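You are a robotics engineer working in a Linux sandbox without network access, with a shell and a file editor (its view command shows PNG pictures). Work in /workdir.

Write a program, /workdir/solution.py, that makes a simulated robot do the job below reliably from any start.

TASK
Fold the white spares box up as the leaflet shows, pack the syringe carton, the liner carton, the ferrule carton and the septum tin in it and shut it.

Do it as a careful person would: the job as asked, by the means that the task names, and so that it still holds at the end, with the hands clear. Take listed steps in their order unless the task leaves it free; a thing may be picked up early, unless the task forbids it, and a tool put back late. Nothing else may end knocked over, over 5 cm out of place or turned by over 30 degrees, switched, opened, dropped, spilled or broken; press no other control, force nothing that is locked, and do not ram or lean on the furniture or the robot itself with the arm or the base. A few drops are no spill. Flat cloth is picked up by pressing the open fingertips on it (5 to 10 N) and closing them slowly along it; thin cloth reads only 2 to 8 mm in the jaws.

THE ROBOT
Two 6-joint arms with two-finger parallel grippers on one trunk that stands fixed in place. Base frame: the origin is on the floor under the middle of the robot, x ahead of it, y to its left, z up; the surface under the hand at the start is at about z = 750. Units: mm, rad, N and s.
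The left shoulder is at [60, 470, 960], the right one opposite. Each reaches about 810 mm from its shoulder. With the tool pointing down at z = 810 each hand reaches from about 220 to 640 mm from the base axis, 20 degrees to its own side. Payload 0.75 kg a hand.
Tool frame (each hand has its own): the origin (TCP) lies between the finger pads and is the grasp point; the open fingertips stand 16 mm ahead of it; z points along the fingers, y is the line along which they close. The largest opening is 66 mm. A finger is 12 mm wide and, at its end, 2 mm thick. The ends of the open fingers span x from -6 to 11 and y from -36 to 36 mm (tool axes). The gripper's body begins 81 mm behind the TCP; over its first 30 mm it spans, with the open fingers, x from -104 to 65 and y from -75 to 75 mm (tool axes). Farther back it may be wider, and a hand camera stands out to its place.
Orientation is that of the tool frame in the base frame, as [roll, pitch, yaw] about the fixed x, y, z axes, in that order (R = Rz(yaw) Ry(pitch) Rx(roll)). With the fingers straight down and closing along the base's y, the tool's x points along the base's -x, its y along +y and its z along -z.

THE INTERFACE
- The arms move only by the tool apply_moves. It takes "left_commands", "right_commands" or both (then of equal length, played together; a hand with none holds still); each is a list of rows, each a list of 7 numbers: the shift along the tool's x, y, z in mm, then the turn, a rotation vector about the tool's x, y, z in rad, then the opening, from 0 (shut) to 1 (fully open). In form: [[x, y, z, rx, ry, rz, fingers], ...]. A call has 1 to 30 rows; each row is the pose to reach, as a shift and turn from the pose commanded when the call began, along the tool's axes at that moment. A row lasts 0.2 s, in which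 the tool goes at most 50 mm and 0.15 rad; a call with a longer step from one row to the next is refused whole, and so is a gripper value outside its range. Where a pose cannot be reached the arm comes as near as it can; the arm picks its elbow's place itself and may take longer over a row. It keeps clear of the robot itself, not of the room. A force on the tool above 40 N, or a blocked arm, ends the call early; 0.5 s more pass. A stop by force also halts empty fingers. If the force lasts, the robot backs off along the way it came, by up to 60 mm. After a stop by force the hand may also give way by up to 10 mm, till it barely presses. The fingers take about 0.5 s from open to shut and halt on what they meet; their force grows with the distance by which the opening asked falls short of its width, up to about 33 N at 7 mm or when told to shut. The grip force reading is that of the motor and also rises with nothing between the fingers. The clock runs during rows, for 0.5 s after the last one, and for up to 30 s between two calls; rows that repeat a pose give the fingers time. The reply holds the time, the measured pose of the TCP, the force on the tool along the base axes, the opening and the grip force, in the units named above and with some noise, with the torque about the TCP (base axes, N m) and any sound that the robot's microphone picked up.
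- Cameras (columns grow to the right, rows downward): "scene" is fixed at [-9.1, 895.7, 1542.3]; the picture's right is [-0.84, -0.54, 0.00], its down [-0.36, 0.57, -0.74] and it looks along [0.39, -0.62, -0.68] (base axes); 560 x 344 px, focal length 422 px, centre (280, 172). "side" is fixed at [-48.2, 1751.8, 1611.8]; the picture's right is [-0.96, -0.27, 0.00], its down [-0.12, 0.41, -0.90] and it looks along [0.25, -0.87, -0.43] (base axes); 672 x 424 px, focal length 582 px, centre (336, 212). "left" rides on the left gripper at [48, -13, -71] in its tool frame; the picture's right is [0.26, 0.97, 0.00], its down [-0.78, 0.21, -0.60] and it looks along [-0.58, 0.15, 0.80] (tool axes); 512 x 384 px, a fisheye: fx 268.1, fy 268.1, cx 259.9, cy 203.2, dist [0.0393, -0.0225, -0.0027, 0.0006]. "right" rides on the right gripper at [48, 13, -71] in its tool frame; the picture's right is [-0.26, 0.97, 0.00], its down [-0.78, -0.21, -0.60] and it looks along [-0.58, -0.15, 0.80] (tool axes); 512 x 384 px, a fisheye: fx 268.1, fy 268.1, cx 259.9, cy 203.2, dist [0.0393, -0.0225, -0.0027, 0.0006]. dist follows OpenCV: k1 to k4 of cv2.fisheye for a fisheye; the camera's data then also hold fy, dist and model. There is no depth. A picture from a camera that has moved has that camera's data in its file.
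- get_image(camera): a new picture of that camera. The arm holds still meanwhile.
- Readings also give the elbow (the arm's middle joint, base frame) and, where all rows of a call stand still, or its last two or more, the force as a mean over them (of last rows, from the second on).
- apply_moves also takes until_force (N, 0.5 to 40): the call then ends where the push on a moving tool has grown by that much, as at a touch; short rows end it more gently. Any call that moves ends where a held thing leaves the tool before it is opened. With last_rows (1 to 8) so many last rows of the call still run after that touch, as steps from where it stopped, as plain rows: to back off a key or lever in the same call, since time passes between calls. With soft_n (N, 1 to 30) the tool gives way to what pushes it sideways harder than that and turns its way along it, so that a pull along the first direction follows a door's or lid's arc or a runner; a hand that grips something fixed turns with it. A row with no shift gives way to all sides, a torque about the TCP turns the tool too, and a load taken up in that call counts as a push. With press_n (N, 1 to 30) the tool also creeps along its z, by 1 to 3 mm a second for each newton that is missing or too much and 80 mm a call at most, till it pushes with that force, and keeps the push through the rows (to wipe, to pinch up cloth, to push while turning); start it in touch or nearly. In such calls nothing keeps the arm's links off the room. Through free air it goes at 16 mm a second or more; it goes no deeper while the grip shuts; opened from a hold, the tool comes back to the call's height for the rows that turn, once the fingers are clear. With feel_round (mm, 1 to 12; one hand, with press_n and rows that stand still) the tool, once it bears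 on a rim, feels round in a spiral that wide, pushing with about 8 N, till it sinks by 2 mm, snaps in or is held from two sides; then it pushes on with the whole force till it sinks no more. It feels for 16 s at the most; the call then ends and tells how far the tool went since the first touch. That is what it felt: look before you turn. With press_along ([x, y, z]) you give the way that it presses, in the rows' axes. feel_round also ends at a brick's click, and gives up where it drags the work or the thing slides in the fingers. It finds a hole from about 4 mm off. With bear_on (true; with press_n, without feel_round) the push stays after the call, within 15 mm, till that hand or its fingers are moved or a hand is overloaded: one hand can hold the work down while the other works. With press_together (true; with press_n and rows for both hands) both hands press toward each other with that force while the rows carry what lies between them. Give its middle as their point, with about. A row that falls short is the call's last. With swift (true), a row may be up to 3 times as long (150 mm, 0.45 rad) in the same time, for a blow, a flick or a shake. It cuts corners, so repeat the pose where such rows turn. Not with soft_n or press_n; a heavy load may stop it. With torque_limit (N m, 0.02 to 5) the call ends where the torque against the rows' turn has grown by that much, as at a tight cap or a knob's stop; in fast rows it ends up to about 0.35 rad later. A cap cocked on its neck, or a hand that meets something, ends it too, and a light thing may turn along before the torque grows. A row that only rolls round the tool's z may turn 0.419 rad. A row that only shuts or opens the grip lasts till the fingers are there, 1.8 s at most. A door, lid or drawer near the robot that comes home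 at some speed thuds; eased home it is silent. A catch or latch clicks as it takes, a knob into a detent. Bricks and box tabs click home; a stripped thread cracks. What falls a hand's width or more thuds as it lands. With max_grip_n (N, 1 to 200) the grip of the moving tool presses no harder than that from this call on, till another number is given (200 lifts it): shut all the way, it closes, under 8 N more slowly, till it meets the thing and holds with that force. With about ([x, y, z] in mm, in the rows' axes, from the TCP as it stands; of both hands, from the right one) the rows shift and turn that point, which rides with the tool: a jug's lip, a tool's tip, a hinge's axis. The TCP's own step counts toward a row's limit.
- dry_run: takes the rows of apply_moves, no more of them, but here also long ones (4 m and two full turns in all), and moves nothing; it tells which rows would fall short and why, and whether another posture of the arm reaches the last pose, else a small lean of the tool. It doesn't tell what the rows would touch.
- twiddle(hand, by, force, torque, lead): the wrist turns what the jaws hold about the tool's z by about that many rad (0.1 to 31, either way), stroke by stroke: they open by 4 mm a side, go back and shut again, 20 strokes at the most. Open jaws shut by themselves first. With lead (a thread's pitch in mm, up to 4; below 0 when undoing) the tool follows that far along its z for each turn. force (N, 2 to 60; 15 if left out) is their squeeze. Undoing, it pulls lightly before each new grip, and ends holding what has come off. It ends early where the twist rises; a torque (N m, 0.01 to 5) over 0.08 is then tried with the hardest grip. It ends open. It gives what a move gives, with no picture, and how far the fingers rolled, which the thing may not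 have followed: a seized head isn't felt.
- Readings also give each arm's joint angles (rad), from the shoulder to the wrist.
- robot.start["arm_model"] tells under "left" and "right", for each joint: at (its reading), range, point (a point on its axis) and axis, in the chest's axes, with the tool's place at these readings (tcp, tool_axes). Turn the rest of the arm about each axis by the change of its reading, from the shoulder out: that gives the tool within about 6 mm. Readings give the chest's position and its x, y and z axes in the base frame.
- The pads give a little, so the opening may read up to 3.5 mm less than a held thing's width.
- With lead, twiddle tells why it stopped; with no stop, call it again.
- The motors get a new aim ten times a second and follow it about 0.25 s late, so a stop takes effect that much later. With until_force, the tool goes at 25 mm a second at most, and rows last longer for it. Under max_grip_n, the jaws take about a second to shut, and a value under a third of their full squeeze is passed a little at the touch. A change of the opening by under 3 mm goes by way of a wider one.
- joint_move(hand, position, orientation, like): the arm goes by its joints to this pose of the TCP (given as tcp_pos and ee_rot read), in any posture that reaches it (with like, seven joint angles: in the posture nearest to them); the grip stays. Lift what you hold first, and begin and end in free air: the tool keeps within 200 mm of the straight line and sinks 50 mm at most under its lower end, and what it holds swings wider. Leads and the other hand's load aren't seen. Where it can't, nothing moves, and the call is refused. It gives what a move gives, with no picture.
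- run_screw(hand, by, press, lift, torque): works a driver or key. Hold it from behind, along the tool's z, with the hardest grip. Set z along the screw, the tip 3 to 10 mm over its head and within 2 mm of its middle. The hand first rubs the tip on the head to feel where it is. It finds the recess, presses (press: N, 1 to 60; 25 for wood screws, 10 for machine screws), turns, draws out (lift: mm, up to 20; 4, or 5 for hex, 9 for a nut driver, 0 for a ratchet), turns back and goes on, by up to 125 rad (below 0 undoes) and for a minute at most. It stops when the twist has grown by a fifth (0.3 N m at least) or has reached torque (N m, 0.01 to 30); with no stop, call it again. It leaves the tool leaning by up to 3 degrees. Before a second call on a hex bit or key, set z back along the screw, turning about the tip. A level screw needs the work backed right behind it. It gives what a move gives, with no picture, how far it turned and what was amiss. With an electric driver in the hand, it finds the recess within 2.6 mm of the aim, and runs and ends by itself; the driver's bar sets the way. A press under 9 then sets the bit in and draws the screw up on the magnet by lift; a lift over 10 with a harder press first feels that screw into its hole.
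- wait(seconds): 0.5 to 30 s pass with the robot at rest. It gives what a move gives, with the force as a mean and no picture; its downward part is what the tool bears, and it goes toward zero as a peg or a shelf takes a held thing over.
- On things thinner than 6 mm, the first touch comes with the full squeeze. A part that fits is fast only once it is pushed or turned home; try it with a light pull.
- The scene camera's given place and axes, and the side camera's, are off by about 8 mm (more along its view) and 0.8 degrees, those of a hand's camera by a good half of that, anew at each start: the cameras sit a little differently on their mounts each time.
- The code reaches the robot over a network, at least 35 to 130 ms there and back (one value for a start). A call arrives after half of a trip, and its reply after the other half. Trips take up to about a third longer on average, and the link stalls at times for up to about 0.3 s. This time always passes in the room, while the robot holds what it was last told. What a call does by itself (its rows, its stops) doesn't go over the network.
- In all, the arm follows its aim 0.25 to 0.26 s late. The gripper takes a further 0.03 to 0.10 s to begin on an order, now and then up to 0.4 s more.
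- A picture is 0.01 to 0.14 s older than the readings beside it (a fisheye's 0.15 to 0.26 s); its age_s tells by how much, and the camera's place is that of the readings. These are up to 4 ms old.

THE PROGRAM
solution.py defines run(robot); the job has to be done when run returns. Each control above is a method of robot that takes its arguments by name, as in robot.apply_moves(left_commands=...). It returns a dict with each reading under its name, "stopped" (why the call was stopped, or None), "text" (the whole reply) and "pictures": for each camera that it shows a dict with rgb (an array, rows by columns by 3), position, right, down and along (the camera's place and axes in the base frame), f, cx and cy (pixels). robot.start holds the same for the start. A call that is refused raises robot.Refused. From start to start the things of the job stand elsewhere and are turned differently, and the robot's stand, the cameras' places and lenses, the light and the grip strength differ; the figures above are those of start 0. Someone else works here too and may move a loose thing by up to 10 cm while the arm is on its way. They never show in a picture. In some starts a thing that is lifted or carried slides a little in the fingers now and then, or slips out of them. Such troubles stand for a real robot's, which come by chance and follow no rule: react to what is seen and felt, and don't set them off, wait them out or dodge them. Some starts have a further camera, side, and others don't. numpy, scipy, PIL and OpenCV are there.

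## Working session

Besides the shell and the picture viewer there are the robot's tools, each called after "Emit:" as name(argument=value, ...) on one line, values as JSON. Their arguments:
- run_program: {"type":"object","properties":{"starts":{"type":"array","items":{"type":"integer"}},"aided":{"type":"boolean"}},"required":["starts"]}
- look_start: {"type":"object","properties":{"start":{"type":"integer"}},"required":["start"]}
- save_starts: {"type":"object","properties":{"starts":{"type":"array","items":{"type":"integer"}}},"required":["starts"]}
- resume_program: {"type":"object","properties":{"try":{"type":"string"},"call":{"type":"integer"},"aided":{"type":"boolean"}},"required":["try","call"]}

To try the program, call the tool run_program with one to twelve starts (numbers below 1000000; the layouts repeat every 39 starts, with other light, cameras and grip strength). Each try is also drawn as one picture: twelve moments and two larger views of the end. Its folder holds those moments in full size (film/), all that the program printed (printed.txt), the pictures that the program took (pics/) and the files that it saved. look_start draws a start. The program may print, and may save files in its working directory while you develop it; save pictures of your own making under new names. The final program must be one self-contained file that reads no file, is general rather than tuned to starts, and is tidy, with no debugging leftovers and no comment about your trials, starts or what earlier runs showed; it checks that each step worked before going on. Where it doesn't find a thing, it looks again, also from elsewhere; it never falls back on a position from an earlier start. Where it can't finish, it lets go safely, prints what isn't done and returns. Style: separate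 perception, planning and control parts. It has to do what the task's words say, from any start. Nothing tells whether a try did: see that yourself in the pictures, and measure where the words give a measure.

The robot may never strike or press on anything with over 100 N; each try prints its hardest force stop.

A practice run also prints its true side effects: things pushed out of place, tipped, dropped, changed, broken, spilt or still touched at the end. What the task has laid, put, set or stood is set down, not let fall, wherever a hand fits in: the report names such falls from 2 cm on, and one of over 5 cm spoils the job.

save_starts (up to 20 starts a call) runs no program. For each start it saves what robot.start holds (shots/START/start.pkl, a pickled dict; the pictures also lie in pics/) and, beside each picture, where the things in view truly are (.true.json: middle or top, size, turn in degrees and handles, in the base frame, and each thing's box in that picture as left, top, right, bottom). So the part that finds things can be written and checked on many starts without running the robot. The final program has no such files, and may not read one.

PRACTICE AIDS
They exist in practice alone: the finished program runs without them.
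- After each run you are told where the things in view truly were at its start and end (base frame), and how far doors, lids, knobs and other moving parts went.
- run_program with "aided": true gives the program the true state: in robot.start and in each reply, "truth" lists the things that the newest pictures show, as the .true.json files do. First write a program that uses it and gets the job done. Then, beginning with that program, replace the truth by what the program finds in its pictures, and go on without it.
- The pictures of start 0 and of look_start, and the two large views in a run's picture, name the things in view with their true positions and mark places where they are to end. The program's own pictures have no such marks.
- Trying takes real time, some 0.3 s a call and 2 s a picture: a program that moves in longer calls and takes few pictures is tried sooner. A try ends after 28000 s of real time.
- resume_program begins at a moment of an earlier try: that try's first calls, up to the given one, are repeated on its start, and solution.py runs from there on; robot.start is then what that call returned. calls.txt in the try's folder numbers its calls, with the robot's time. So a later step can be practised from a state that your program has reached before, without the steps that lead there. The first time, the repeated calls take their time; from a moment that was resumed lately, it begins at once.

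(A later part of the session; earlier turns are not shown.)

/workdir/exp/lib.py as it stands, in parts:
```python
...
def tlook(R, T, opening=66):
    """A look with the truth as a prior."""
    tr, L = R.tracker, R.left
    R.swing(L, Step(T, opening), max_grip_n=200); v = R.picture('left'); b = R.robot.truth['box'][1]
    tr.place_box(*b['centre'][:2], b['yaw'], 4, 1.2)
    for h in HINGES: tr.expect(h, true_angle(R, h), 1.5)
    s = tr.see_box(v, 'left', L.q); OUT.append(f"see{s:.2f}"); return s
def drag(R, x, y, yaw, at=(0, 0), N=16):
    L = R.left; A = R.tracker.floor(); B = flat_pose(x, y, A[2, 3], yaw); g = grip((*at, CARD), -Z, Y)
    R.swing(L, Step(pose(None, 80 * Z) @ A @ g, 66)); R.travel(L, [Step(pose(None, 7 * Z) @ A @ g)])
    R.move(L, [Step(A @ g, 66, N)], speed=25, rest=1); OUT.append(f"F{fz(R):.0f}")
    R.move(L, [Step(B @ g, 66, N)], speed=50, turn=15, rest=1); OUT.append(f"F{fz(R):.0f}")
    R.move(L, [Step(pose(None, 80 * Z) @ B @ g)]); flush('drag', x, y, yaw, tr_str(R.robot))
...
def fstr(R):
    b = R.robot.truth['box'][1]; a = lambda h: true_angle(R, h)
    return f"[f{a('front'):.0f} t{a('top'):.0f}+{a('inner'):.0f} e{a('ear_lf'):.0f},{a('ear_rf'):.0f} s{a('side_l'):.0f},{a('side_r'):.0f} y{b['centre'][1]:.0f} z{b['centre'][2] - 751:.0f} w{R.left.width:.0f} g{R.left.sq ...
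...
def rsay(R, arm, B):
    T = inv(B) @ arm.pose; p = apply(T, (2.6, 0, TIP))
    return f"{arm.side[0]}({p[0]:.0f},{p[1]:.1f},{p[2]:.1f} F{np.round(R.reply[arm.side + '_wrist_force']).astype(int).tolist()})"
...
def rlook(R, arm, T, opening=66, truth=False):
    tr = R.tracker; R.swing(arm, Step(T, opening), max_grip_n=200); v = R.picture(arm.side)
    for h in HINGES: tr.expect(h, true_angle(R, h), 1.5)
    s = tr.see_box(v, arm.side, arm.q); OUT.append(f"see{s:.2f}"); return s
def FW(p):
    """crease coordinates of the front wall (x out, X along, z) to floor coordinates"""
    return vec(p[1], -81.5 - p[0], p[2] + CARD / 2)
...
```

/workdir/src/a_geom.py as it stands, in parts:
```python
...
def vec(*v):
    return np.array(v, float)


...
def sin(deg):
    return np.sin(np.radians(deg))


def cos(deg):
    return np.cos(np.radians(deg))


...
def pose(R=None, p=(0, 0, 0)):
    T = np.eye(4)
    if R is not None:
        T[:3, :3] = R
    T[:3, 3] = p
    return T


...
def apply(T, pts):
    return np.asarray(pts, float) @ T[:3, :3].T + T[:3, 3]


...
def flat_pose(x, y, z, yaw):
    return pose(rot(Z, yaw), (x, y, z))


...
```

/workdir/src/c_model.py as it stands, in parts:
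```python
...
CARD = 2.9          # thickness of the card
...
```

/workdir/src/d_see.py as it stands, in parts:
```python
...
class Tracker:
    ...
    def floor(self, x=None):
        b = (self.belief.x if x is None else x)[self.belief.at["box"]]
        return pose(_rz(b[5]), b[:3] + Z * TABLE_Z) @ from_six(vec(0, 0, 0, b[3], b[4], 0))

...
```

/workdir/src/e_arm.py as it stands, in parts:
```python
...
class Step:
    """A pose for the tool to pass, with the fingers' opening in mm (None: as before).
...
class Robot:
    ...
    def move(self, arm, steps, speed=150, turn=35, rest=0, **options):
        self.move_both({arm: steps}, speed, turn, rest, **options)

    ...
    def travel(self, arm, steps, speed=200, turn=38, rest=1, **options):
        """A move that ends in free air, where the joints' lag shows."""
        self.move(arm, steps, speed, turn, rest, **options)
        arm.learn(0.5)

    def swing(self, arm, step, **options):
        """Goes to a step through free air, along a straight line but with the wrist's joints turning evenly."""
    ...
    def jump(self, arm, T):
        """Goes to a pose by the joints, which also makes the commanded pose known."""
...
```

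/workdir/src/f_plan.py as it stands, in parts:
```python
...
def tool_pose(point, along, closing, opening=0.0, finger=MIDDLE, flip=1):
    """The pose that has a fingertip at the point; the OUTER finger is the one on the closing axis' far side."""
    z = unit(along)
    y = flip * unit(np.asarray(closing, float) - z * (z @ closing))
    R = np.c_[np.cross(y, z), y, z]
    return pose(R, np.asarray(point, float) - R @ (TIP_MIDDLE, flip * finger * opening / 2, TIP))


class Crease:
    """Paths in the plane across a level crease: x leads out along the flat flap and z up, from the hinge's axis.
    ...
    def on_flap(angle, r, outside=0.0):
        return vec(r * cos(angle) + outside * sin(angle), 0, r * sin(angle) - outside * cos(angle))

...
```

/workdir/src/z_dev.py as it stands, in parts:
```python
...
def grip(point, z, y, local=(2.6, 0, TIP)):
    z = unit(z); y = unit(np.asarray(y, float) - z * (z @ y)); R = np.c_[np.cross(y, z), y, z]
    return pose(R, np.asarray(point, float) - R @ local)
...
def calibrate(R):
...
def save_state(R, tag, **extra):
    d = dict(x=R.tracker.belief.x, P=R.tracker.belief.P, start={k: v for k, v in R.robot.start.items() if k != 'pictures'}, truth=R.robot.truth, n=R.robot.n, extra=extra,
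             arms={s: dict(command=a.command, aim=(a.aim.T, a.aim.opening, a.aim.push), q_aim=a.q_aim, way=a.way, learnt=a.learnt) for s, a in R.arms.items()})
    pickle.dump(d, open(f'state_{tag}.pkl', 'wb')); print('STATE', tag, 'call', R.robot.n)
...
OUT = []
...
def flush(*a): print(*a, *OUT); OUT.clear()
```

View /workdir/v/a.png

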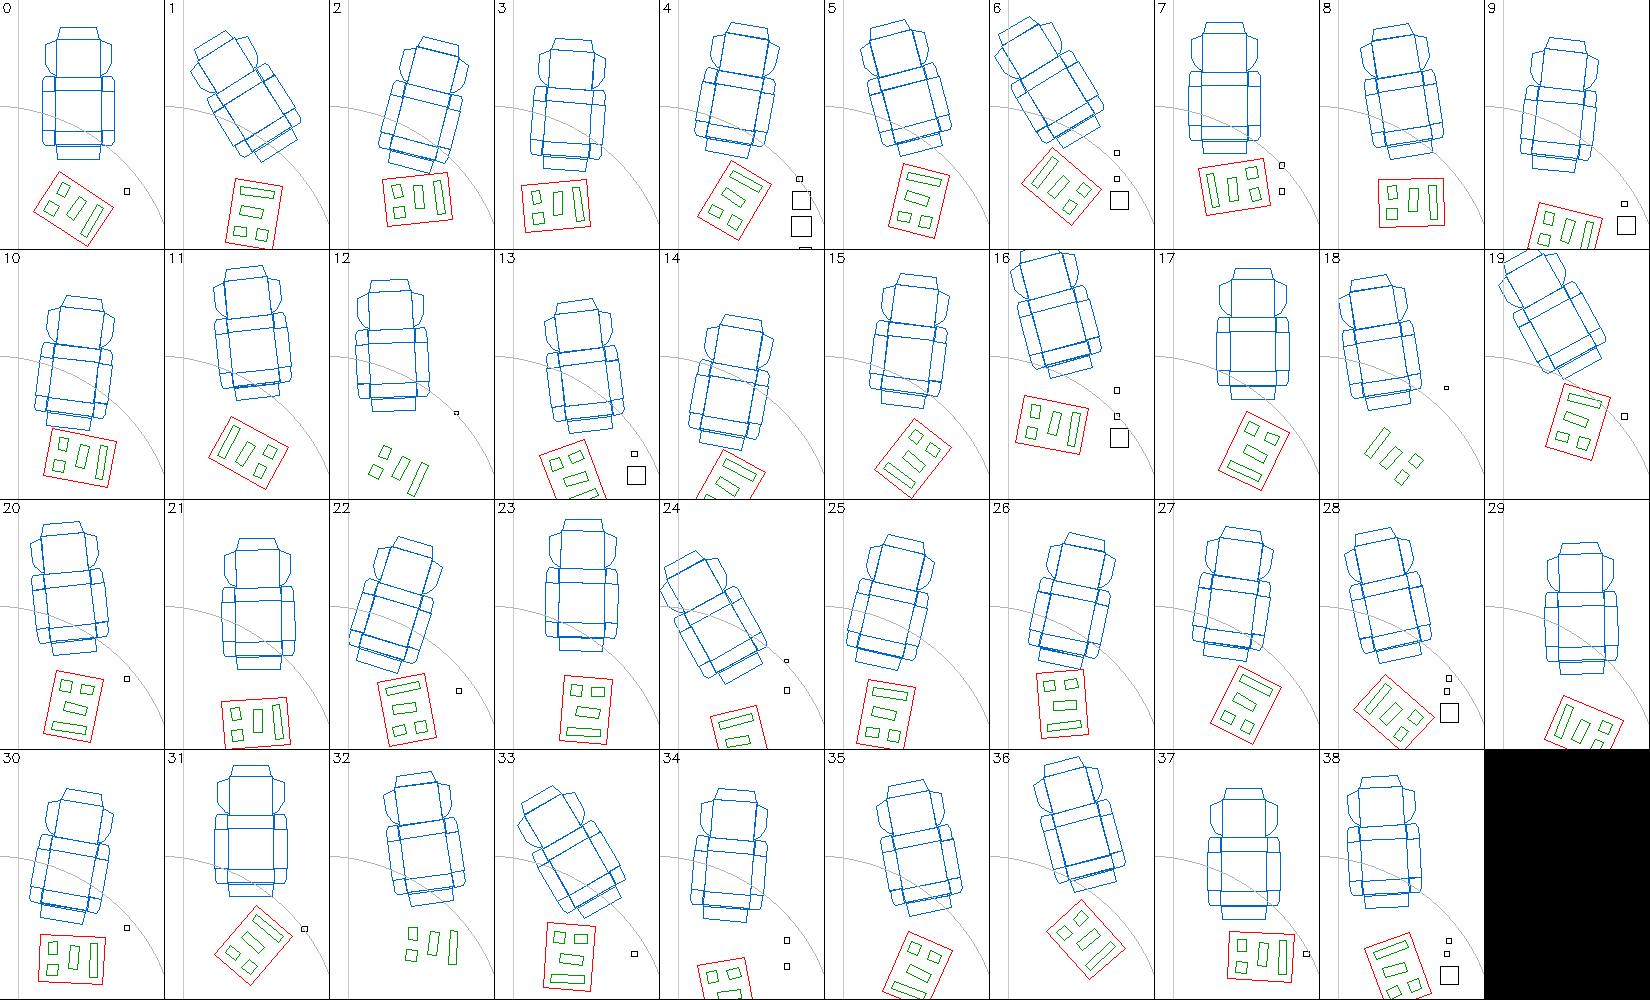

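```bash
cd /workdir; grep -l "'cal'" exp/e*.py; cat runs/044_start0/more.txt | cut -c1-250; sed -n '/^def experiment/,$p' runs/044_start0/solution.py | tail -25; ls runs/029_start0; grep STATE -B1 runs/029_start0/more.txt | cut -c1-250
```

```text
drag 365 228 0 [372, 247, 751] y1 t0 side_l=83 front=49 ear_lf=87 inner=68 ear_lb=77 side_r=83 ear_rb=83 ear_rf=87 F11 F10
[372, 247, 751] y1 t0 side_l=83 front=49 ear_lf=87 inner=68 ear_lb=77 side_r=83 ear_rb=83 ear_rf=87 see0.95
[0.22, 0.43]
[-0.001 -0.    -0.    -0.    -0.006  0.053 -0.     0.   ] [0.4 1.  0. ] [373.056 247.865  -0.47    0.      0.      0.026] see0.96 see0.95 see0.84 see0.92
STATE cal call 371
l(42,9.7,3.4 F[3, 0, 13]) flips 1 1 ease 0.19 [f49 t0+68 e87,87 s83,83 y247 z0 w0 g26 F15]r(-55,-119.9,81.2 F[-6, -14, 3]) (53.8, 76.5)[f52 t0+75 e87,87 s83,83 y247 z0 w0 g26 F15]r(-55,-99.4,77.4 F[-8, -17, 3]) (69.4, 84.5)[f66 t1+84 e87,87 s83,83 y2
STATE rolled call 383
TROUBLE stopped in row 6 (left hand): the held thing left the tool; the commanded pose is now the measured one
def experiment(R):
    tr, L, Rt = R.tracker, R.left, R.right; flip = R.extra['flip']
    drag(R, 365, 228, 0, at=(0, 10), N=20)
    tlook(R, Crease(tr.floor(), 'front', flip).tool((-30, 0, 140), 0)); flush(tr_str(R.robot))
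    R.travel(L, [Step(pose(None, (60, 150, 40)) @ L.aim.T)])
    B = tr.floor(); P = lambda p, z, y, f: B @ tool_pose(p, z, y, flip=f)
    print([round(Rt.ease([Step(P((-55, -100, 90), (.28, .6, -.75), X, f))]), 2) for f in (1, -1)])
    R.jump(Rt, P((-30, -200, 170), (.2, .45, -.85), X, 1)); R.move(Rt, [Rt.aim], rest=1)
    for p, z, y in (((-30, -190, 150), (.2, .45, -.85), X), ((-80, -150, 110), (.1, .6, -.75), (1, .3, 0)), ((0, -150, 110), (.4, .6, -.7), (1, -.8, 0)), ((-55, -120, 105), (.28, .6, -.75), X)):
        rlook(R, Rt, P(p, z, y, 1))
    flush(tr.belief['right joints'].round(3), tr.belief['right base'].round(1), tr.belief['box'].round(3)); save_state(R, 'cal', flip=flip)
    R.travel(Rt, [Step(P((-55, -170, 130), (.28, .6, -.75), X, 1), 0)])
    B, rt, fr = two_arm_roll(R); save_state(R, 'rolled', flip=flip)
    v, fl = v_close(R, B); save_state(R, 'v', flip=flip)
    p = wall2(92, 132, 32, 4.5)
    for k, N in enumerate((8, 14, 20, 26)):
        R.move(Rt, [rt(p - (k + 1) * 1.0 * Z, N, fr)], speed=20, rest=2); OUT.append(f"N{N}" + fstr(R) + rsay(R, Rt, B) + sounds(R))
    flush(); R.picture('left')
    R.move(Rt, [rt(p + vec(10, 0, 50), 0, fr)]); OUT.append(fstr(R))
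    R.move(L, [v(-78, 24, 50, 0, fl)], rest=2); R.move(L, [v(-78, 100, 50, 0, fl)]); OUT.append(fstr(R)); flush()
calls.txt
film
film.png
log.pkl
more.txt
pics
printed.txt
solution.py
state_b.pkl
state_ears.pkl
state_inner.pkl
drag 380 290 5 [384, 282, 752] y4 t0 side_l=84 ear_lf=83 ear_lb=77 side_r=84 ear_rb=84 ear_rf=85 see0.98 F9 F10
STATE ears call 176
--
inner fork see0.93 met[32d w24.4 g32 i13,10.5 o37,10.4 F16] f[50d w12.5 g33 i24 F4] f[71d w5.6 g33 i25 F4] f[87d w2.0 g33 i3 F-3]
STATE inner call 262
--
[373, 370, 752] y0 t0 side_l=84 ear_lf=83 top=1 inner=68 ear_lb=77 side_r=84 ear_rb=84 ear_rf=84 [f-0 t1+68 e83,84 s84,84 y370 z1 w20 g0 F-8] see0.85
STATE b call 274
```

```bash
cd /workdir; cat >> exp/lib.py <<'E'
def rcal(R):
    tr, Rt = R.tracker, R.right; B = tr.floor(); P = lambda p, z, y, f: B @ tool_pose(p, z, y, flip=f)
    R.jump(Rt, P((-30, -200, 170), (.2, .45, -.85), X, 1)); R.move(Rt, [Rt.aim], rest=1)
    for p, z, y in (((-30, -190, 150), (.2, .45, -.85), X), ((-80, -150, 110), (.1, .6, -.75), (1, .3, 0)), ((0, -150, 110), (.4, .6, -.7), (1, -.8, 0)), ((-55, -170, 75), (0, .74, -.67), (0, -.67, -.74))):
        rlook(R, Rt, P(p, z, y, 1 if y[0] else -1))
    flush('rcal')
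def chain_point(f, t, i, r, outside=0.0):
    return Crease.on_flap(f, 53.2) + Crease.on_flap(f + t, 6.8) + Crease.on_flap(f + t + i, r, outside)
def scoop(R, B, N=6, into=5, up=14, tau=-48, XR=-20, fwd=2):
    Rt = R.right; a = vec(0, -sin(tau), -cos(tau)); c = vec(0, -cos(tau), sin(tau))
    def rt(x, z, N=0, tau=tau): return Step(B @ tool_pose(FW(vec(x, XR, z)), (0, -sin(tau), -cos(tau)), (0, -cos(tau), sin(tau)), flip=-1), 0.5, N)
    z0 = -CARD / 2 + 2.4 * sin(-tau); E = 109.8 + 1.6
    R.travel(Rt, [rt(E + 12, 25), rt(E + 9, 8)], speed=80); R.move(Rt, [rt(E + 9, z0, N)], speed=25, rest=1); OUT.append(rsay(R, Rt, B))
    R.move(Rt, [rt(E - into, z0, N)], speed=25, rest=1); OUT.append(rsay(R, Rt, B))
    R.move(Rt, [rt(E - into - fwd, z0 + up)], speed=20, rest=1); OUT.append(rsay(R, Rt, B) + fstr(R)[:14]); flush(N, into)
    return rt
E
cat > exp/e35.py <<'E'
RESUME = '/workdir/runs/029_start0/state_ears.pkl'
def experiment(R):
    tr, L, Rt = R.tracker, R.left, R.right
    tlook(R, tr.floor() @ grip((0, 0, 130), -Z, Y)); R.travel(L, [Step(pose(None, (40, 120, 40)) @ L.aim.T)])
    rcal(R); B = tr.floor()
    pin = lambda z, N=0: Step(B @ tool_pose((30, 15, CARD + z), (0, -.25, -1), Y, 20, flip=1), 20, N)
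    R.swing(L, pin(90)); R.travel(L, [pin(7)], speed=100); R.move(L, [pin(0, 14)], speed=25, rest=1); save_state(R, 'pin')
    for N, into in ((4, 3), (4, 6), (8, 3), (8, 6), (2, 5), (12, 5), (6, 9)):
        rt = scoop(R, B, N, into, 10)
        R.move(Rt, [rt(135, 10)], speed=60)
E
./mk e35
```

```text
ok
```

Emit:
resume_program(try="029_start0", call=176, aided=true)

```text
start 0: the program crashed; ended at 383 s after 3 calls; force stops 1, the hardest at 40 N; side effects: headspace tipped; prep rack was pushed out of place; headspace was pushed out of place; picture: runs/059_start0/film.png
truly, at the start (base frame, mm): white spares box middle [412.0, 257.0, 751.0], turned 0.0 degrees; syringe carton middle [466.0, -183.0, 764.0], turned -121.0 degrees; white spares box inside top [412.0, 259.0, 753.0], turned 0.0 degrees; liner carton middle [404.0, -131.0, 763.0], turned -126.0 degrees; ferrule carton middle [351.0, -59.0, 763.0], turned -119.0 degrees; septum tin middle [304.0, -132.0, 764.0], turned -123.0 degrees; grey picking tray middle [392.0, -135.0, 756.0], turned -123.0 degrees; white spares box left side middle [294.0, 257.0, 751.0], turned to 0.0 degrees (shut 90.0, open 0.0); white spares box front wall middle [413.0, 149.0, 751.0], turned to -0.0 degrees (shut 90.0, open 0.0); white spares box left front ear middle [295.0, 149.0, 751.0], turned to -0.0 degrees (shut 90.0, open 0.0); white spares box wall top middle [413.0, 119.0, 751.0], turned to -0.0 degrees (shut 90.0, open 0.0); white spares box inner wall middle [413.0, 90.0, 751.0], turned to -0.0 degrees (shut 90.0, open 0.0); white spares box back wall middle [412.0, 366.0, 751.0], turned to -0.0 degrees (shut 90.0, open 0.0); white spares box left back ear middle [294.0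, 364.0, 751.0], turned to 0.0 degrees (shut 90.0, open 0.0); headspace cap middle [605.0, -64.0, 821.0], turned -90.0 degrees; white spares box right side middle [530.0, 258.0, 751.0], turned to 0.0 degrees (shut 90.0, open 0.0)
truly, at the end (base frame, mm): white spares box middle [321.0, 232.0, 752.0], turned -86.0 degrees; syringe carton middle [466.0, -183.0, 764.0], turned -121.0 degrees; white spares box inside top [323.0, 232.0, 753.0], turned -86.0 degrees; liner carton middle [404.0, -131.0, 763.0], turned -126.0 degrees; ferrule carton middle [347.0, -62.0, 763.0], turned -120.0 degrees; septum tin middle [304.0, -133.0, 764.0], turned -123.0 degrees; white spares box left back ear middle [419.0, 346.0, 775.0], turned to -14.6 degrees (shut 90.0, open 0.0); white spares box left side middle [313.0, 331.0, 777.0], turned to 71.6 degrees (shut 90.0, open 0.0); white spares box left lid wing middle [527.0, 355.0, 752.0], turned to 1.2 degrees (shut 90.0, open 0.0); white spares box back wall middle [429.0, 240.0, 752.0], turned to -0.2 degrees (shut 90.0, open 0.0); grey picking tray middle [392.0, -136.0, 756.0], turned -123.0 degrees; white spares box lid middle [532.0, 248.0, 752.0], turned to -0.0 degrees (shut 90.0, open 0.0); white spares box left front ear middle [233.0, 298.0, 786.0], turned to 80.5 degrees (shut 90.0, open 0.0); vial cap middle [684.0, 402.0, 782.0], turned -86.0 degrees; vial cap middle [684.0, 359.0, 782.0], turned -85.0 degrees; white spares box right back ear middle [435.0, 144.0, 778.0], turned to -4.8 degrees (shut 90.0, open 0.0)
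truly, parts that move: white spares box left side turns from 90 (shut) to 0 (open) degrees: 0 at the start, 0 to 144.8 on the way, 71.6 at the end; white spares box front wall turns from 90 (shut) to 0 (open) degrees: -0 at the start, -0.7 to 3.3 on the way, 0.1 at the end; white spares box left front ear turns from 90 (shut) to 0 (open) degrees: -0 at the start, -19.4 to 143 on the way, 80.5 at the end; white spares box wall top turns from 90 (shut) to 0 (open) degrees: -0 at the start, -0.1 to 0.6 on the way, 0.6 at the end; white spares box inner wall turns from 90 (shut) to 0 (open) degrees: -0 at the start, -0.1 to 0.5 on the way, 0.5 at the end; white spares box back wall turns from 90 (shut) to 0 (open) degrees: -0 at the start, -1.1 to 10.9 on the way, -0.2 at the end; white spares box left back ear turns from 90 (shut) to 0 (open) degrees: 0 at the start, -58.7 to 0.3 on the way, -14.6 at the end; white spares box right side turns from 90 (shut) to 0 (open) degrees: 0 at the start, -0.2 to 144.7 on the way, 85 at the end
Traceback (most recent call last):
  File "solution.py", line 1003, in run
    try: experiment(R)
         ~~~~~~~~~~^^^
  File "solution.py", line 1224, in experiment
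    rcal(R); B = tr.floor()
    ~~~~^^^
  File "solution.py", line 1206, in rcal
    R.jump(Rt, P((-30, -200, 170), (.2, .45, -.85), X, 1)); R.move(Rt, [Rt.aim], rest=1)
    ~~~~~~^^^^^^^^^^^^^^^^^^^^^^^^^^^^^^^^^^^^^^^^^^^^^^^^
  File "solution.py", line 891, in jump
    arm.command = arm.chain.forward(q)
                  ~~~~~~~~~~~~~~~~~^^^
  File "solution.py", line 185, in forward
    _, wrist, turns = self.frames(q)
                      ~~~~~~~~~~~^^^
  File "solution.py", line 175, in frames
    a = q * self.sign
        ~~^~~~~~~~~~~
TypeError: unsupported operand type(s) for *: 'NoneType' and 'float'
```

```bash
cd /workdir; cat $(ls -d runs/* | tail -1)/more.txt
```

```text
(no output)
```

```bash
cd /workdir; wc -l runs/029_start0/calls.txt; head -3 runs/029_start0/calls.txt | cut -c1-200; sed -n '170,180p' runs/029_start0/calls.txt | cut -c1-150; tail -2 runs/029_start0/calls.txt | cut -c1-150; cat runs/029_start0/more.txt | cut -c1-200 | head -20; grep -n "RESUME" runs/029_start0/solution.py; grep STATE runs/028_start0/more.txt; grep -n "^RESUME" runs/03[01]_start0/solution.py; head -3 runs/031_start0/calls.txt | cut -c1-200
```

```text
274 runs/029_start0/calls.txt
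1 1.1 s joint_move
2 2.1 s apply_moves
3 2.2 s get_image
170 370.5 s apply_moves
171 371.6 s apply_moves
172 373.0 s apply_moves
173 375.7 s apply_moves
174 376.7 s apply_moves
175 378.4 s apply_moves
176 378.5 s get_image
177 380.2 s apply_moves
178 380.3 s get_image
179 382.2 s apply_moves
180 383.6 s apply_moves
273 512.7 s apply_moves
274 512.8 s get_image
ear_rb -1 -> [440, 211, 752] y14 t0 side_l=84 front=0 ear_lf=83 ear_lb=77 side_r=84 ear_rb=84 ear_rf=75 see0.90 w2.2 g33.3 [426, 219, 752] y8 t0 side_l=84 front=1 ear_lb=77 side_r=86 ear_rb=60 ear_rf=
ear_rf 1 -> [448, 220, 751] y8 t0 ear_lf=83 side_r=84 ear_rf=85 see0.89 w2.0 g33.2 [440, 211, 752] y14 t0 front=0 side_r=84 ear_rf=75 100:100 [444, 209, 760] y13  125:124 [445, 210, 759] y13  150:146 
drag 380 290 5 [384, 282, 752] y4 t0 side_l=84 ear_lf=83 ear_lb=77 side_r=84 ear_rb=84 ear_rf=85 see0.98 F9 F10
STATE ears call 176
inner 0 see0.87 see0.97 N26 F20 m1.2 t-1.5 s1.1[2d w62.2 g16 i-13,-0.4 o50,-2.5 F20] R[0d w53.1 g0 i-12 F14]
inner 0 see0.93 N30 F22 m0.4 t-1.5 s0.7[1d w61.6 g17 i-13,-1.2 o48,-3.3 F21] R[1d w49.9 g0 i-14 F8]
inner 0 see0.93 N32 F20 m0.6 t-2.0 s1.0[2d w62.3 g16 i-13,-0.7 o49,-3.1 F20] TR stopped in row 10 (left hand): the held thing left the tool; the comma
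inner 0 see0.90 N31 F21 m0.7 t-2.0 s1.0[8d w61.5 g16 i-12,-0.8 o49,-3.3 F22] R[52d w52.3 g1 i-15 F9]
inner 0 see0.90 N30 F21 m1.3 t-1.0 s0.9[15d w61.8 g15 i-14,-0.3 o47,-2.0 F21] R[60d w49.0 g0 i-13 F9]
inner fork see0.93 met[32d w24.4 g32 i13,10.5 o37,10.4 F16] f[50d w12.5 g33 i24 F4] f[71d w5.6 g33 i25 F4] f[87d w2.0 g33 i3 F-3]
STATE inner call 262
15,85[f8 t10+78 e83,84 s84,84 y354 z5 w2 g33 F-4] 30,80[f9 t10+84 e83,84 s84,84 y360 z10 w2 g33 F-4] 45,72[f9 t10+89 e83,84 s84,84 y367 z14 w2 g33 F-6] 60,66[f9 t10+96 e83,84 s84,84 y378 z19 w2 g32 F5
[373, 370, 752] y0 t0 side_l=84 ear_lf=83 top=1 inner=68 ear_lb=77 side_r=84 ear_rb=84 ear_rf=84 [f-0 t1+68 e83,84 s84,84 y370 z1 w20 g0 F-8] see0.85
STATE b call 274
978:    L = Logged(robot); R = load_state(L, RESUME) if RESUME else Robot(L)
982:RESUME = None
1225:RESUME = '/workdir/runs/028_start0/state_ears.pkl'
STATE side_r call 101
STATE ears call 145
STATE inner call 213
STATE b call 225
runs/030_start0/solution.py:982:RESUME = None
runs/030_start0/solution.py:1240:RESUME = '/workdir/runs/029_start0/state_inner.pkl'
runs/031_start0/solution.py:982:RESUME = None
runs/031_start0/solution.py:1263:RESUME = '/workdir/runs/029_start0/state_inner.pkl'
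1 1.1 s joint_move
2 2.1 s apply_moves
3 2.2 s get_image
```

```bash
cd /workdir; cat > exp/e36.py <<'E'
def experiment(R):
    tr, L, Rt = R.tracker, R.left, R.right
    calibrate(R); t = R.robot.truth['grey picking tray'][1]; T = flat_pose(*t['centre'], t['yaw'])
    top = apply(T, [(a * t['size'][0] / 2, b * t['size'][1] / 2, 0) for a in (-1, 1) for b in (-1, 1)])[:, 1].max()
    drag(R, 365, max(top + 240, 240), 0, N=20); tlook(R, tr.floor() @ grip((0, 0, 130), -Z, Y)); R.travel(L, [Step(pose(None, (40, 120, 40)) @ L.aim.T)])
    rcal(R); B = tr.floor()
    pin = lambda z, N=0: Step(B @ tool_pose((30, 15, CARD + z), (0, -.25, -1), Y, 20, flip=1), 20, N)
    R.swing(L, pin(90)); R.travel(L, [pin(7)], speed=100); R.move(L, [pin(0, 14)], speed=25, rest=1); save_state(R, 'pin')
    for N, into in ((4, 3), (4, 7), (10, 3), (10, 7), (0, 5)):
        rt = scoop(R, B, N, into, 10)
        R.move(Rt, [rt(135, 10)], speed=60)
E
./mk e36; python3 mock.py 0 2>&1 | grep -v "big joint" | tail -5 | cut -c1-200
```

```text
ok
mock end 91 s 49 calls
```

Emit:
run_program(starts=[0,3,5,17], aided=true)

```text
start 0: the program ran to its end; ended at 95 s after 52 calls; force stops 1, the hardest at 40 N; side effects: spares is still touched; spares ferrules is still touched; picture: runs/060_start0/film.png
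truly, at the start (base frame, mm): white spares box middle [412.0, 257.0, 751.0], turned 0.0 degrees; syringe carton middle [466.0, -183.0, 764.0], turned -121.0 degrees; white spares box inside top [412.0, 259.0, 753.0], turned 0.0 degrees; liner carton middle [404.0, -131.0, 763.0], turned -126.0 degrees; ferrule carton middle [351.0, -59.0, 763.0], turned -119.0 degrees; septum tin middle [304.0, -132.0, 764.0], turned -123.0 degrees; grey picking tray middle [392.0, -135.0, 756.0], turned -123.0 degrees; white spares box left side middle [294.0, 257.0, 751.0], turned to 0.0 degrees (shut 90.0, open 0.0); white spares box front wall middle [413.0, 149.0, 751.0], turned to -0.0 degrees (shut 90.0, open 0.0); white spares box left front ear middle [295.0, 149.0, 751.0], turned to -0.0 degrees (shut 90.0, open 0.0); white spares box wall top middle [413.0, 119.0, 751.0], turned to -0.0 degrees (shut 90.0, open 0.0); white spares box inner wall middle [413.0, 90.0, 751.0], turned to -0.0 degrees (shut 90.0, open 0.0); white spares box back wall middle [412.0, 366.0, 751.0], turned to -0.0 degrees (shut 90.0, open 0.0); white spares box left back ear middle [294.0, 364.0, 751.0], turned to 0.0 degrees (shut 90.0, open 0.0); headspace cap middle [605.0, -64.0, 821.0], turned -90.0 degrees; white spares box right side middle [530.0, 258.0, 751.0], turned to 0.0 degrees (shut 90.0, open 0.0)
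truly, at the end (base frame, mm): white spares box middle [375.0, 255.0, 751.0], turned -2.0 degrees; syringe carton middle [483.0, -141.0, 764.0], turned -123.0 degrees; white spares box inside top [375.0, 257.0, 753.0], turned -2.0 degrees; liner carton middle [423.0, -86.0, 763.0], turned -128.0 degrees; ferrule carton middle [365.0, -74.0, 763.0], turned -123.0 degrees; septum tin middle [311.0, -96.0, 764.0], turned -136.0 degrees; white spares box inner wall middle [370.0, 88.0, 752.0], turned to -0.0 degrees (shut 90.0, open 0.0); white spares box wall top middle [371.0, 117.0, 752.0], turned to -0.2 degrees (shut 90.0, open 0.0); white spares box right side middle [494.0, 251.0, 752.0], turned to 0.3 degrees (shut 90.0, open 0.0); white spares box back wall middle [379.0, 363.0, 751.0], turned to 0.1 degrees (shut 90.0, open 0.0); white spares box front wall middle [372.0, 147.0, 752.0], turned to 0.2 degrees (shut 90.0, open 0.0); white spares box right back ear middle [497.0, 358.0, 752.0], turned to 0.2 degrees (shut 90.0, open 0.0); grey picking tray middle [411.0, -90.0, 756.0], turned -125.0 degrees; white spares box left front ear middle [254.0, 152.0, 752.0], turned to 0.3 degrees (shut 90.0, open 0.0); white spares box left side middle [257.0, 259.0, 752.0], turned to 0.3 degrees (shut 90.0, open 0.0); white spares box right front ear middle [490.0, 143.0, 752.0], turned to 0.3 degrees (shut 90.0, open 0.0)
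truly, parts that move: white spares box left side turns from 90 (shut) to 0 (open) degrees: 0 at the start, 0 to 0.3 on the way, 0.3 at the end; white spares box front wall turns from 90 (shut) to 0 (open) degrees: -0 at the start, -0 to 0.3 on the way, 0.2 at the end; white spares box left front ear turns from 90 (shut) to 0 (open) degrees: -0 at the start, -0 to 0.3 on the way, 0.3 at the end; white spares box wall top turns from 90 (shut) to 0 (open) degrees: -0 at the start, -0.2 to -0 on the way, -0.2 at the end; white spares box inner wall turns from 90 (shut) to 0 (open) degrees: -0 at the start, -0 to -0 on the way, -0 at the end; white spares box back wall turns from 90 (shut) to 0 (open) degrees: -0 at the start, -0 to 0.1 on the way, 0.1 at the end; white spares box left back ear turns from 90 (shut) to 0 (open) degrees: 0 at the start, 0 to 0.2 on the way, 0.2 at the end; white spares box right side turns from 90 (shut) to 0 (open) degrees: 0 at the start, 0 to 0.3 on the way, 0.3 at the end

start 3: the program ran to its end; ended at 106 s after 60 calls; force stops 0; side effects: spares is still touched; spares liners is still touched; picture: runs/060_start3/film.png
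truly, at the start (base frame, mm): white spares box middle [389.0, 211.0, 751.0], turned -4.0 degrees; syringe carton middle [431.0, -115.0, 764.0], turned -83.0 degrees; white spares box inside top [389.0, 213.0, 753.0], turned -4.0 degrees; liner carton middle [350.0, -112.0, 763.0], turned -88.0 degrees; ferrule carton middle [264.0, -87.0, 763.0], turned -81.0 degrees; septum tin middle [271.0, -173.0, 764.0], turned -85.0 degrees; white spares box front wall middle [381.0, 103.0, 751.0], turned to -0.0 degrees (shut 90.0, open 0.0); white spares box left front ear middle [264.0, 112.0, 751.0], turned to -0.0 degrees (shut 90.0, open 0.0); white spares box wall top middle [379.0, 74.0, 751.0], turned to -0.0 degrees (shut 90.0, open 0.0); white spares box left side middle [271.0, 219.0, 751.0], turned to 0.0 degrees (shut 90.0, open 0.0); white spares box inner wall middle [377.0, 44.0, 751.0], turned to -0.0 degrees (shut 90.0, open 0.0); grey picking tray middle [343.0, -122.0, 756.0], turned -85.0 degrees; white spares box right front ear middle [499.0, 96.0, 751.0], turned to -0.0 degrees (shut 90.0, open 0.0); white spares box right side middle [507.0, 204.0, 751.0], turned to 0.0 degrees (shut 90.0, open 0.0); white spares box back wall middle [396.0, 319.0, 751.0], turned to -0.0 degrees (shut 90.0, open 0.0); white spares box left back ear middle [278.0, 327.0, 751.0], turned to 0.0 degrees (shut 90.0, open 0.0)
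truly, at the end (base frame, mm): white spares box middle [370.0, 238.0, 751.0], turned -4.0 degrees; syringe carton middle [442.0, -94.0, 764.0], turned -83.0 degrees; white spares box inside top [370.0, 239.0, 753.0], turned -4.0 degrees; liner carton middle [349.0, -148.0, 763.0], turned -85.0 degrees; ferrule carton middle [275.0, -66.0, 763.0], turned -81.0 degrees; septum tin middle [282.0, -153.0, 764.0], turned -85.0 degrees; white spares box inner wall middle [359.0, 70.0, 753.0], turned to 1.2 degrees (shut 90.0, open 0.0); white spares box right side middle [488.0, 230.0, 752.0], turned to 0.3 degrees (shut 90.0, open 0.0); white spares box wall top middle [361.0, 100.0, 752.0], turned to 1.2 degrees (shut 90.0, open 0.0); white spares box back wall middle [377.0, 346.0, 751.0], turned to 0.1 degrees (shut 90.0, open 0.0); grey picking tray middle [354.0, -101.0, 756.0], turned -85.0 degrees; white spares box front wall middle [363.0, 129.0, 752.0], turned to 0.3 degrees (shut 90.0, open 0.0); white spares box right back ear middle [495.0, 337.0, 752.0], turned to 0.3 degrees (shut 90.0, open 0.0); white spares box left side middle [252.0, 245.0, 752.0], turned to 0.3 degrees (shut 90.0, open 0.0); white spares box right front ear middle [481.0, 122.0, 752.0], turned to 0.3 degrees (shut 90.0, open 0.0); white spares box left front ear middle [245.0, 138.0, 752.0], turned to 0.3 degrees (shut 90.0, open 0.0)
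truly, parts that move: white spares box front wall turns from 90 (shut) to 0 (open) degrees: -0 at the start, -0 to 3.2 on the way, 0.3 at the end; white spares box left front ear turns from 90 (shut) to 0 (open) degrees: -0 at the start, -0 to 0.3 on the way, 0.3 at the end; white spares box wall top turns from 90 (shut) to 0 (open) degrees: -0 at the start, -0.1 to 1.2 on the way, 1.2 at the end; white spares box left side turns from 90 (shut) to 0 (open) degrees: 0 at the start, 0 to 0.3 on the way, 0.3 at the end; white spares box inner wall turns from 90 (shut) to 0 (open) degrees: -0 at the start, -0 to 1.2 on the way, 1.2 at the end; white spares box right front ear turns from 90 (shut) to 0 (open) degrees: -0 at the start, -0 to 0.4 on the way, 0.3 at the end; white spares box right side turns from 90 (shut) to 0 (open) degrees: 0 at the start, 0 to 0.3 on the way, 0.3 at the end; white spares box back wall turns from 90 (shut) to 0 (open) degrees: -0 at the start, -0 to 0.1 on the way, 0.1 at the end

start 5: the program ran to its end; ended at 86 s after 57 calls; force stops 0; side effects: spares is still touched; picture: runs/060_start5/film.png
truly, at the start (base frame, mm): white spares box middle [435.0, 283.0, 751.0], turned 15.0 degrees; syringe carton middle [495.0, -16.0, 764.0], turned -12.0 degrees; white spares box inside top [434.0, 284.0, 753.0], turned 15.0 degrees; liner carton middle [466.0, -92.0, 763.0], turned -17.0 degrees; ferrule carton middle [415.0, -166.0, 763.0], turned -10.0 degrees; septum tin middle [500.0, -186.0, 764.0], turned -14.0 degrees; white spares box left front ear middle [349.0, 148.0, 751.0], turned to -0.0 degrees (shut 90.0, open 0.0); white spares box left side middle [321.0, 252.0, 751.0], turned to 0.0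 degrees (shut 90.0, open 0.0); white spares box front wall middle [463.0, 178.0, 751.0], turned to -0.0 degrees (shut 90.0, open 0.0); white spares box wall top middle [471.0, 150.0, 751.0], turned to -0.0 degrees (shut 90.0, open 0.0); white spares box inner wall middle [479.0, 121.0, 751.0], turned to -0.0 degrees (shut 90.0, open 0.0); grey picking tray middle [474.0, -102.0, 756.0], turned -14.0 degrees; white spares box left back ear middle [293.0, 356.0, 751.0], turned to 0.0 degrees (shut 90.0, open 0.0); white spares box back wall middle [406.0, 387.0, 751.0], turned to -0.0 degrees (shut 90.0, open 0.0); white spares box right front ear middle [577.0, 210.0, 751.0], turned to -0.0 degrees (shut 90.0, open 0.0); white spares box right side middle [549.0, 314.0, 751.0], turned to 0.0 degrees (shut 90.0, open 0.0)
truly, at the end (base frame, mm): white spares box middle [383.0, 288.0, 751.0], turned 11.0 degrees; syringe carton middle [500.0, -4.0, 764.0], turned -21.0 degrees; white spares box inside top [383.0, 290.0, 753.0], turned 11.0 degrees; liner carton middle [466.0, -92.0, 763.0], turned -17.0 degrees; ferrule carton middle [415.0, -166.0, 763.0], turned -10.0 degrees; septum tin middle [500.0, -186.0, 764.0], turned -14.0 degrees; white spares box inner wall middle [416.0, 124.0, 753.0], turned to 1.1 degrees (shut 90.0, open 0.0); white spares box right side middle [499.0, 312.0, 752.0], turned to 0.3 degrees (shut 90.0, open 0.0); white spares box wall top middle [410.0, 153.0, 752.0], turned to 1.3 degrees (shut 90.0, open 0.0); white spares box back wall middle [361.0, 395.0, 751.0], turned to 0.1 degrees (shut 90.0, open 0.0); white spares box front wall middle [404.0, 182.0, 752.0], turned to 0.3 degrees (shut 90.0, open 0.0); white spares box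 right back ear middle [477.0, 417.0, 752.0], turned to 0.3 degrees (shut 90.0, open 0.0); white spares box left side middle [267.0, 265.0, 752.0], turned to 0.2 degrees (shut 90.0, open 0.0); white spares box right front ear middle [520.0, 207.0, 752.0], turned to 0.2 degrees (shut 90.0, open 0.0); white spares box left front ear middle [289.0, 160.0, 752.0], turned to 0.2 degrees (shut 90.0, open 0.0); white spares box left back ear middle [246.0, 370.0, 752.0], turned to 0.3 degrees (shut 90.0, open 0.0)
truly, parts that move: white spares box left front ear turns from 90 (shut) to 0 (open) degrees: -0 at the start, -0 to 0.2 on the way, 0.2 at the end; white spares box left side turns from 90 (shut) to 0 (open) degrees: 0 at the start, 0 to 0.2 on the way, 0.2 at the end; white spares box front wall turns from 90 (shut) to 0 (open) degrees: -0 at the start, -0 to 3.3 on the way, 0.3 at the end; white spares box wall top turns from 90 (shut) to 0 (open) degrees: -0 at the start, -0.1 to 1.6 on the way, 1.3 at the end; white spares box inner wall turns from 90 (shut) to 0 (open) degrees: -0 at the start, -0 to 1.3 on the way, 1.1 at the end; white spares box left back ear turns from 90 (shut) to 0 (open) degrees: 0 at the start, 0 to 0.3 on the way, 0.3 at the end; white spares box back wall turns from 90 (shut) to 0 (open) degrees: -0 at the start, -0 to 0.1 on the way, 0.1 at the end; white spares box right front ear turns from 90 (shut) to 0 (open) degrees: -0 at the start, -0 to 0.2 on the way, 0.2 at the end

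start 17: the program ran to its end; ended at 79 s after 42 calls; force stops 1, the hardest at 40 N; side effects: spares is still touched; spares inner is still touched; picture: runs/060_start17/film.png
truly, at the start (base frame, mm): white spares box middle [490.0, 296.0, 751.0], turned 0.0 degrees; syringe carton middle [456.0, -182.0, 764.0], turned 156.0 degrees; white spares box inside top [490.0, 297.0, 753.0], turned 0.0 degrees; liner carton middle [500.0, -115.0, 763.0], turned 151.0 degrees; ferrule carton middle [565.0, -53.0, 763.0], turned 158.0 degrees; septum tin middle [487.0, -15.0, 764.0], turned 154.0 degrees; white spares box left side middle [372.0, 296.0, 751.0], turned to 0.0 degrees (shut 90.0, open 0.0); white spares box left front ear middle [372.0, 188.0, 751.0], turned to -0.0 degrees (shut 90.0, open 0.0); white spares box left back ear middle [372.0, 403.0, 751.0], turned to 0.0 degrees (shut 90.0, open 0.0); white spares box front wall middle [490.0, 187.0, 751.0], turned to -0.0 degrees (shut 90.0, open 0.0); white spares box back wall middle [490.0, 404.0, 751.0], turned to -0.0 degrees (shut 90.0, open 0.0); white spares box wall top middle [490.0, 158.0, 751.0], turned to -0.0 degrees (shut 90.0, open 0.0); white spares box inner wall middle [490.0, 128.0, 751.0], turned to -0.0 degrees (shut 90.0, open 0.0); white spares box right side middle [608.0, 296.0, 751.0], turned to 0.0 degrees (shut 90.0, open 0.0); grey picking tray middle [494.0, -103.0, 756.0], turned 154.0 degrees; white spares box right front ear middle [608.0, 188.0, 751.0], turned to -0.0 degrees (shut 90.0, open 0.0)
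truly, at the end (base frame, mm): white spares box middle [381.0, 293.0, 751.0], turned -3.0 degrees; syringe carton middle [456.0, -182.0, 764.0], turned 156.0 degrees; white spares box inside top [381.0, 295.0, 753.0], turned -3.0 degrees; liner carton middle [500.0, -115.0, 763.0], turned 151.0 degrees; ferrule carton middle [565.0, -53.0, 763.0], turned 158.0 degrees; septum tin middle [487.0, -15.0, 764.0], turned 154.0 degrees; white spares box inner wall middle [371.0, 126.0, 754.0], turned to 0.6 degrees (shut 90.0, open 0.0); white spares box wall top middle [373.0, 156.0, 752.0], turned to 0.9 degrees (shut 90.0, open 0.0); white spares box right side middle [499.0, 287.0, 752.0], turned to 0.4 degrees (shut 90.0, open 0.0); white spares box back wall middle [387.0, 402.0, 752.0], turned to 0.1 degrees (shut 90.0, open 0.0); white spares box front wall middle [374.0, 185.0, 752.0], turned to 0.8 degrees (shut 90.0, open 0.0); white spares box right back ear middle [504.0, 394.0, 752.0], turned to 0.4 degrees (shut 90.0, open 0.0); white spares box left front ear middle [257.0, 193.0, 752.0], turned to 0.3 degrees (shut 90.0, open 0.0); white spares box left side middle [263.0, 300.0, 752.0], turned to 0.3 degrees (shut 90.0, open 0.0); white spares box right front ear middle [492.0, 179.0, 752.0], turned to 0.3 degrees (shut 90.0, open 0.0); white spares box left back ear middle [269.0, 408.0, 752.0], turned to 0.3 degrees (shut 90.0, open 0.0)
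truly, parts that move: white spares box left side turns from 90 (shut) to 0 (open) degrees: 0 at the start, 0 to 0.3 on the way, 0.3 at the end; white spares box left front ear turns from 90 (shut) to 0 (open) degrees: -0 at the start, -0 to 0.3 on the way, 0.3 at the end; white spares box left back ear turns from 90 (shut) to 0 (open) degrees: 0 at the start, 0 to 0.3 on the way, 0.3 at the end; white spares box front wall turns from 90 (shut) to 0 (open) degrees: -0 at the start, -0 to 1 on the way, 0.8 at the end; white spares box back wall turns from 90 (shut) to 0 (open) degrees: -0 at the start, -0 to 0.1 on the way, 0.1 at the end; white spares box wall top turns from 90 (shut) to 0 (open) degrees: -0 at the start, -0.1 to 0.9 on the way, 0.9 at the end; white spares box inner wall turns from 90 (shut) to 0 (open) degrees: -0 at the start, -0 to 0.6 on the way, 0.6 at the end; white spares box right side turns from 90 (shut) to 0 (open) degrees: 0 at the start, 0 to 0.4 on the way, 0.4 at the end
```

```bash
cd /workdir; for d in $(ls -d runs/* | tail -4); do echo $d; tail -n +8 $d/more.txt | cut -c1-220; done
```

```text
runs/060_start0
[408.646 258.628  -0.034  -0.      0.      0.007]
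drag 365 255.47677850676882 0 [375, 255, 751] y-2 t0  F19 F16
rcal see0.94 see0.87 see0.89 see0.94 see0.92
STATE pin call 35
4 3 r(-15,-196.7,19.2 F[-7, -12, 24]) r(-12,-187.7,19.7 F[-6, -16, 25]) r(-18,-185.6,18.2 F[4, 5, -5])[f0 t-0+-0 e0,
4 7 r(-17,-195.3,19.3 F[-10, -11, 26]) r(-12,-181.9,19.1 F[-8, -16, 28]) r(-16,-181.9,18.2 F[7, 8, -7])[f0 t-0+-0 e0,
10 3 r(-15,-195.7,19.7 F[-9, -13, 31]) r(-12,-188.7,19.0 F[-8, -18, 32]) r(-15,-187.7,18.7 F[8, 6, -6])[f0 t-0+-0 e0,
TROUBLE stopped in row 4 (right hand): the force on the tool passed its limit at 40 N (the readings are from after the stop); the commanded pose is now the measured one
runs/060_start17
[484.456 297.357  -0.027  -0.002   0.     -0.004]
drag 365 295.48848496385403 0 [380, 293, 751] y-3 t0  F21 F15
rcal see0.97 see0.83 see0.88 see0.96 see0.94
STATE pin call 34
4 3 r(-21,-201.2,1.4 F[-2, -4, 5]) r(-19,-193.2,0.6 F[-12, -20, 11]) r(-19,-192.9,2.5 F[1, -3, -9])[f1 t0+0 e0,0 
TROUBLE stopped in row 5 (right hand): the force on the tool passed its limit at 40 N (the readings are from after the stop); the commanded pose is now the measured one
runs/060_start3
[384.28  209.5    -0.123  -0.001   0.     -0.074]
drag 365 240 0 [369, 237, 751] y-4 t0  F20 F14
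rcal see0.92 see0.82 see0.91 see0.97 see0.92
STATE pin call 35
4 3 r(-18,-196.4,17.9 F[-9, -11, 25]) r(-13,-186.5,17.4 F[-8, -15, 25]) r(-16,-186.1,16.4 F[3, 1, -5])[f0 t-0+-0 e0,
4 7 r(-17,-196.3,17.8 F[-9, -12, 28]) r(-12,-182.8,17.9 F[-9, -17, 27]) r(-17,-183.2,16.2 F[1, -1, -4])[f0 t-0+-0 e0,
10 3 r(-21,-199.1,3.5 F[-4, -2, 18]) r(-22,-193.8,-0.4 F[-10, -20, 20]) r(-20,-189.5,8.3 F[3, 1, -7])[f0 t-0+-0 e0,
10 7 r(-21,-203.4,-0.7 F[-7, -12, 13]) r(-17,-191.6,-0.6 F[-10, -21, 19]) r(-16,-191.7,1.2 F[1, -8, -9])[f1 t0+-0 e0,0
0 5 r(-20,-202.5,0.5 F[-5, -8, 6]) r(-20,-190.4,-0.4 F[-8, -16, 10]) r(-20,-190.2,4.5 F[-1, -4, -9])[f3 t1+1 e0,0 
runs/060_start5
[430.167 283.48   -0.067  -0.      0.      0.27 ]
drag 365 287.121024497848 0 [382, 288, 752] y11 t0  F22 F16
rcal see0.92 see0.80 see0.88 see0.94 see0.94
STATE pin call 32
4 3 r(-17,-199.8,8.3 F[0, -2, 8]) r(-17,-194.7,0.5 F[-12, -19, 10]) r(-20,-193.4,6.3 F[-2, -5, -1])[f2 t1+1 e0,0 
4 7 r(-21,-202.2,0.3 F[-13, -14, 9]) r(-16,-192.1,0.3 F[-16, -24, 13]) r(-16,-192.0,6.5 F[0, -7, -7])[f3 t2+1 e0,0 
10 3 r(-21,-201.7,0.5 F[-13, -16, 14]) r(-16,-195.4,0.3 F[-13, -22, 14]) r(-19,-192.2,5.5 F[-3, -6, -7])[f3 t1+1 e0,0 
10 7 r(-21,-202.7,0.5 F[-16, -20, 13]) r(-14,-192.9,0.4 F[-11, -21, 13]) r(-15,-191.9,3.7 F[7, -1, -9])[f2 t1+1 e0,0 
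0 5 r(-20,-201.9,1.4 F[-12, -14, 6]) r(-18,-192.8,0.5 F[-17, -27, 11]) r(-17,-192.9,3.4 F[-3, -10, -7])[f2 t0+1 e0,0 
```

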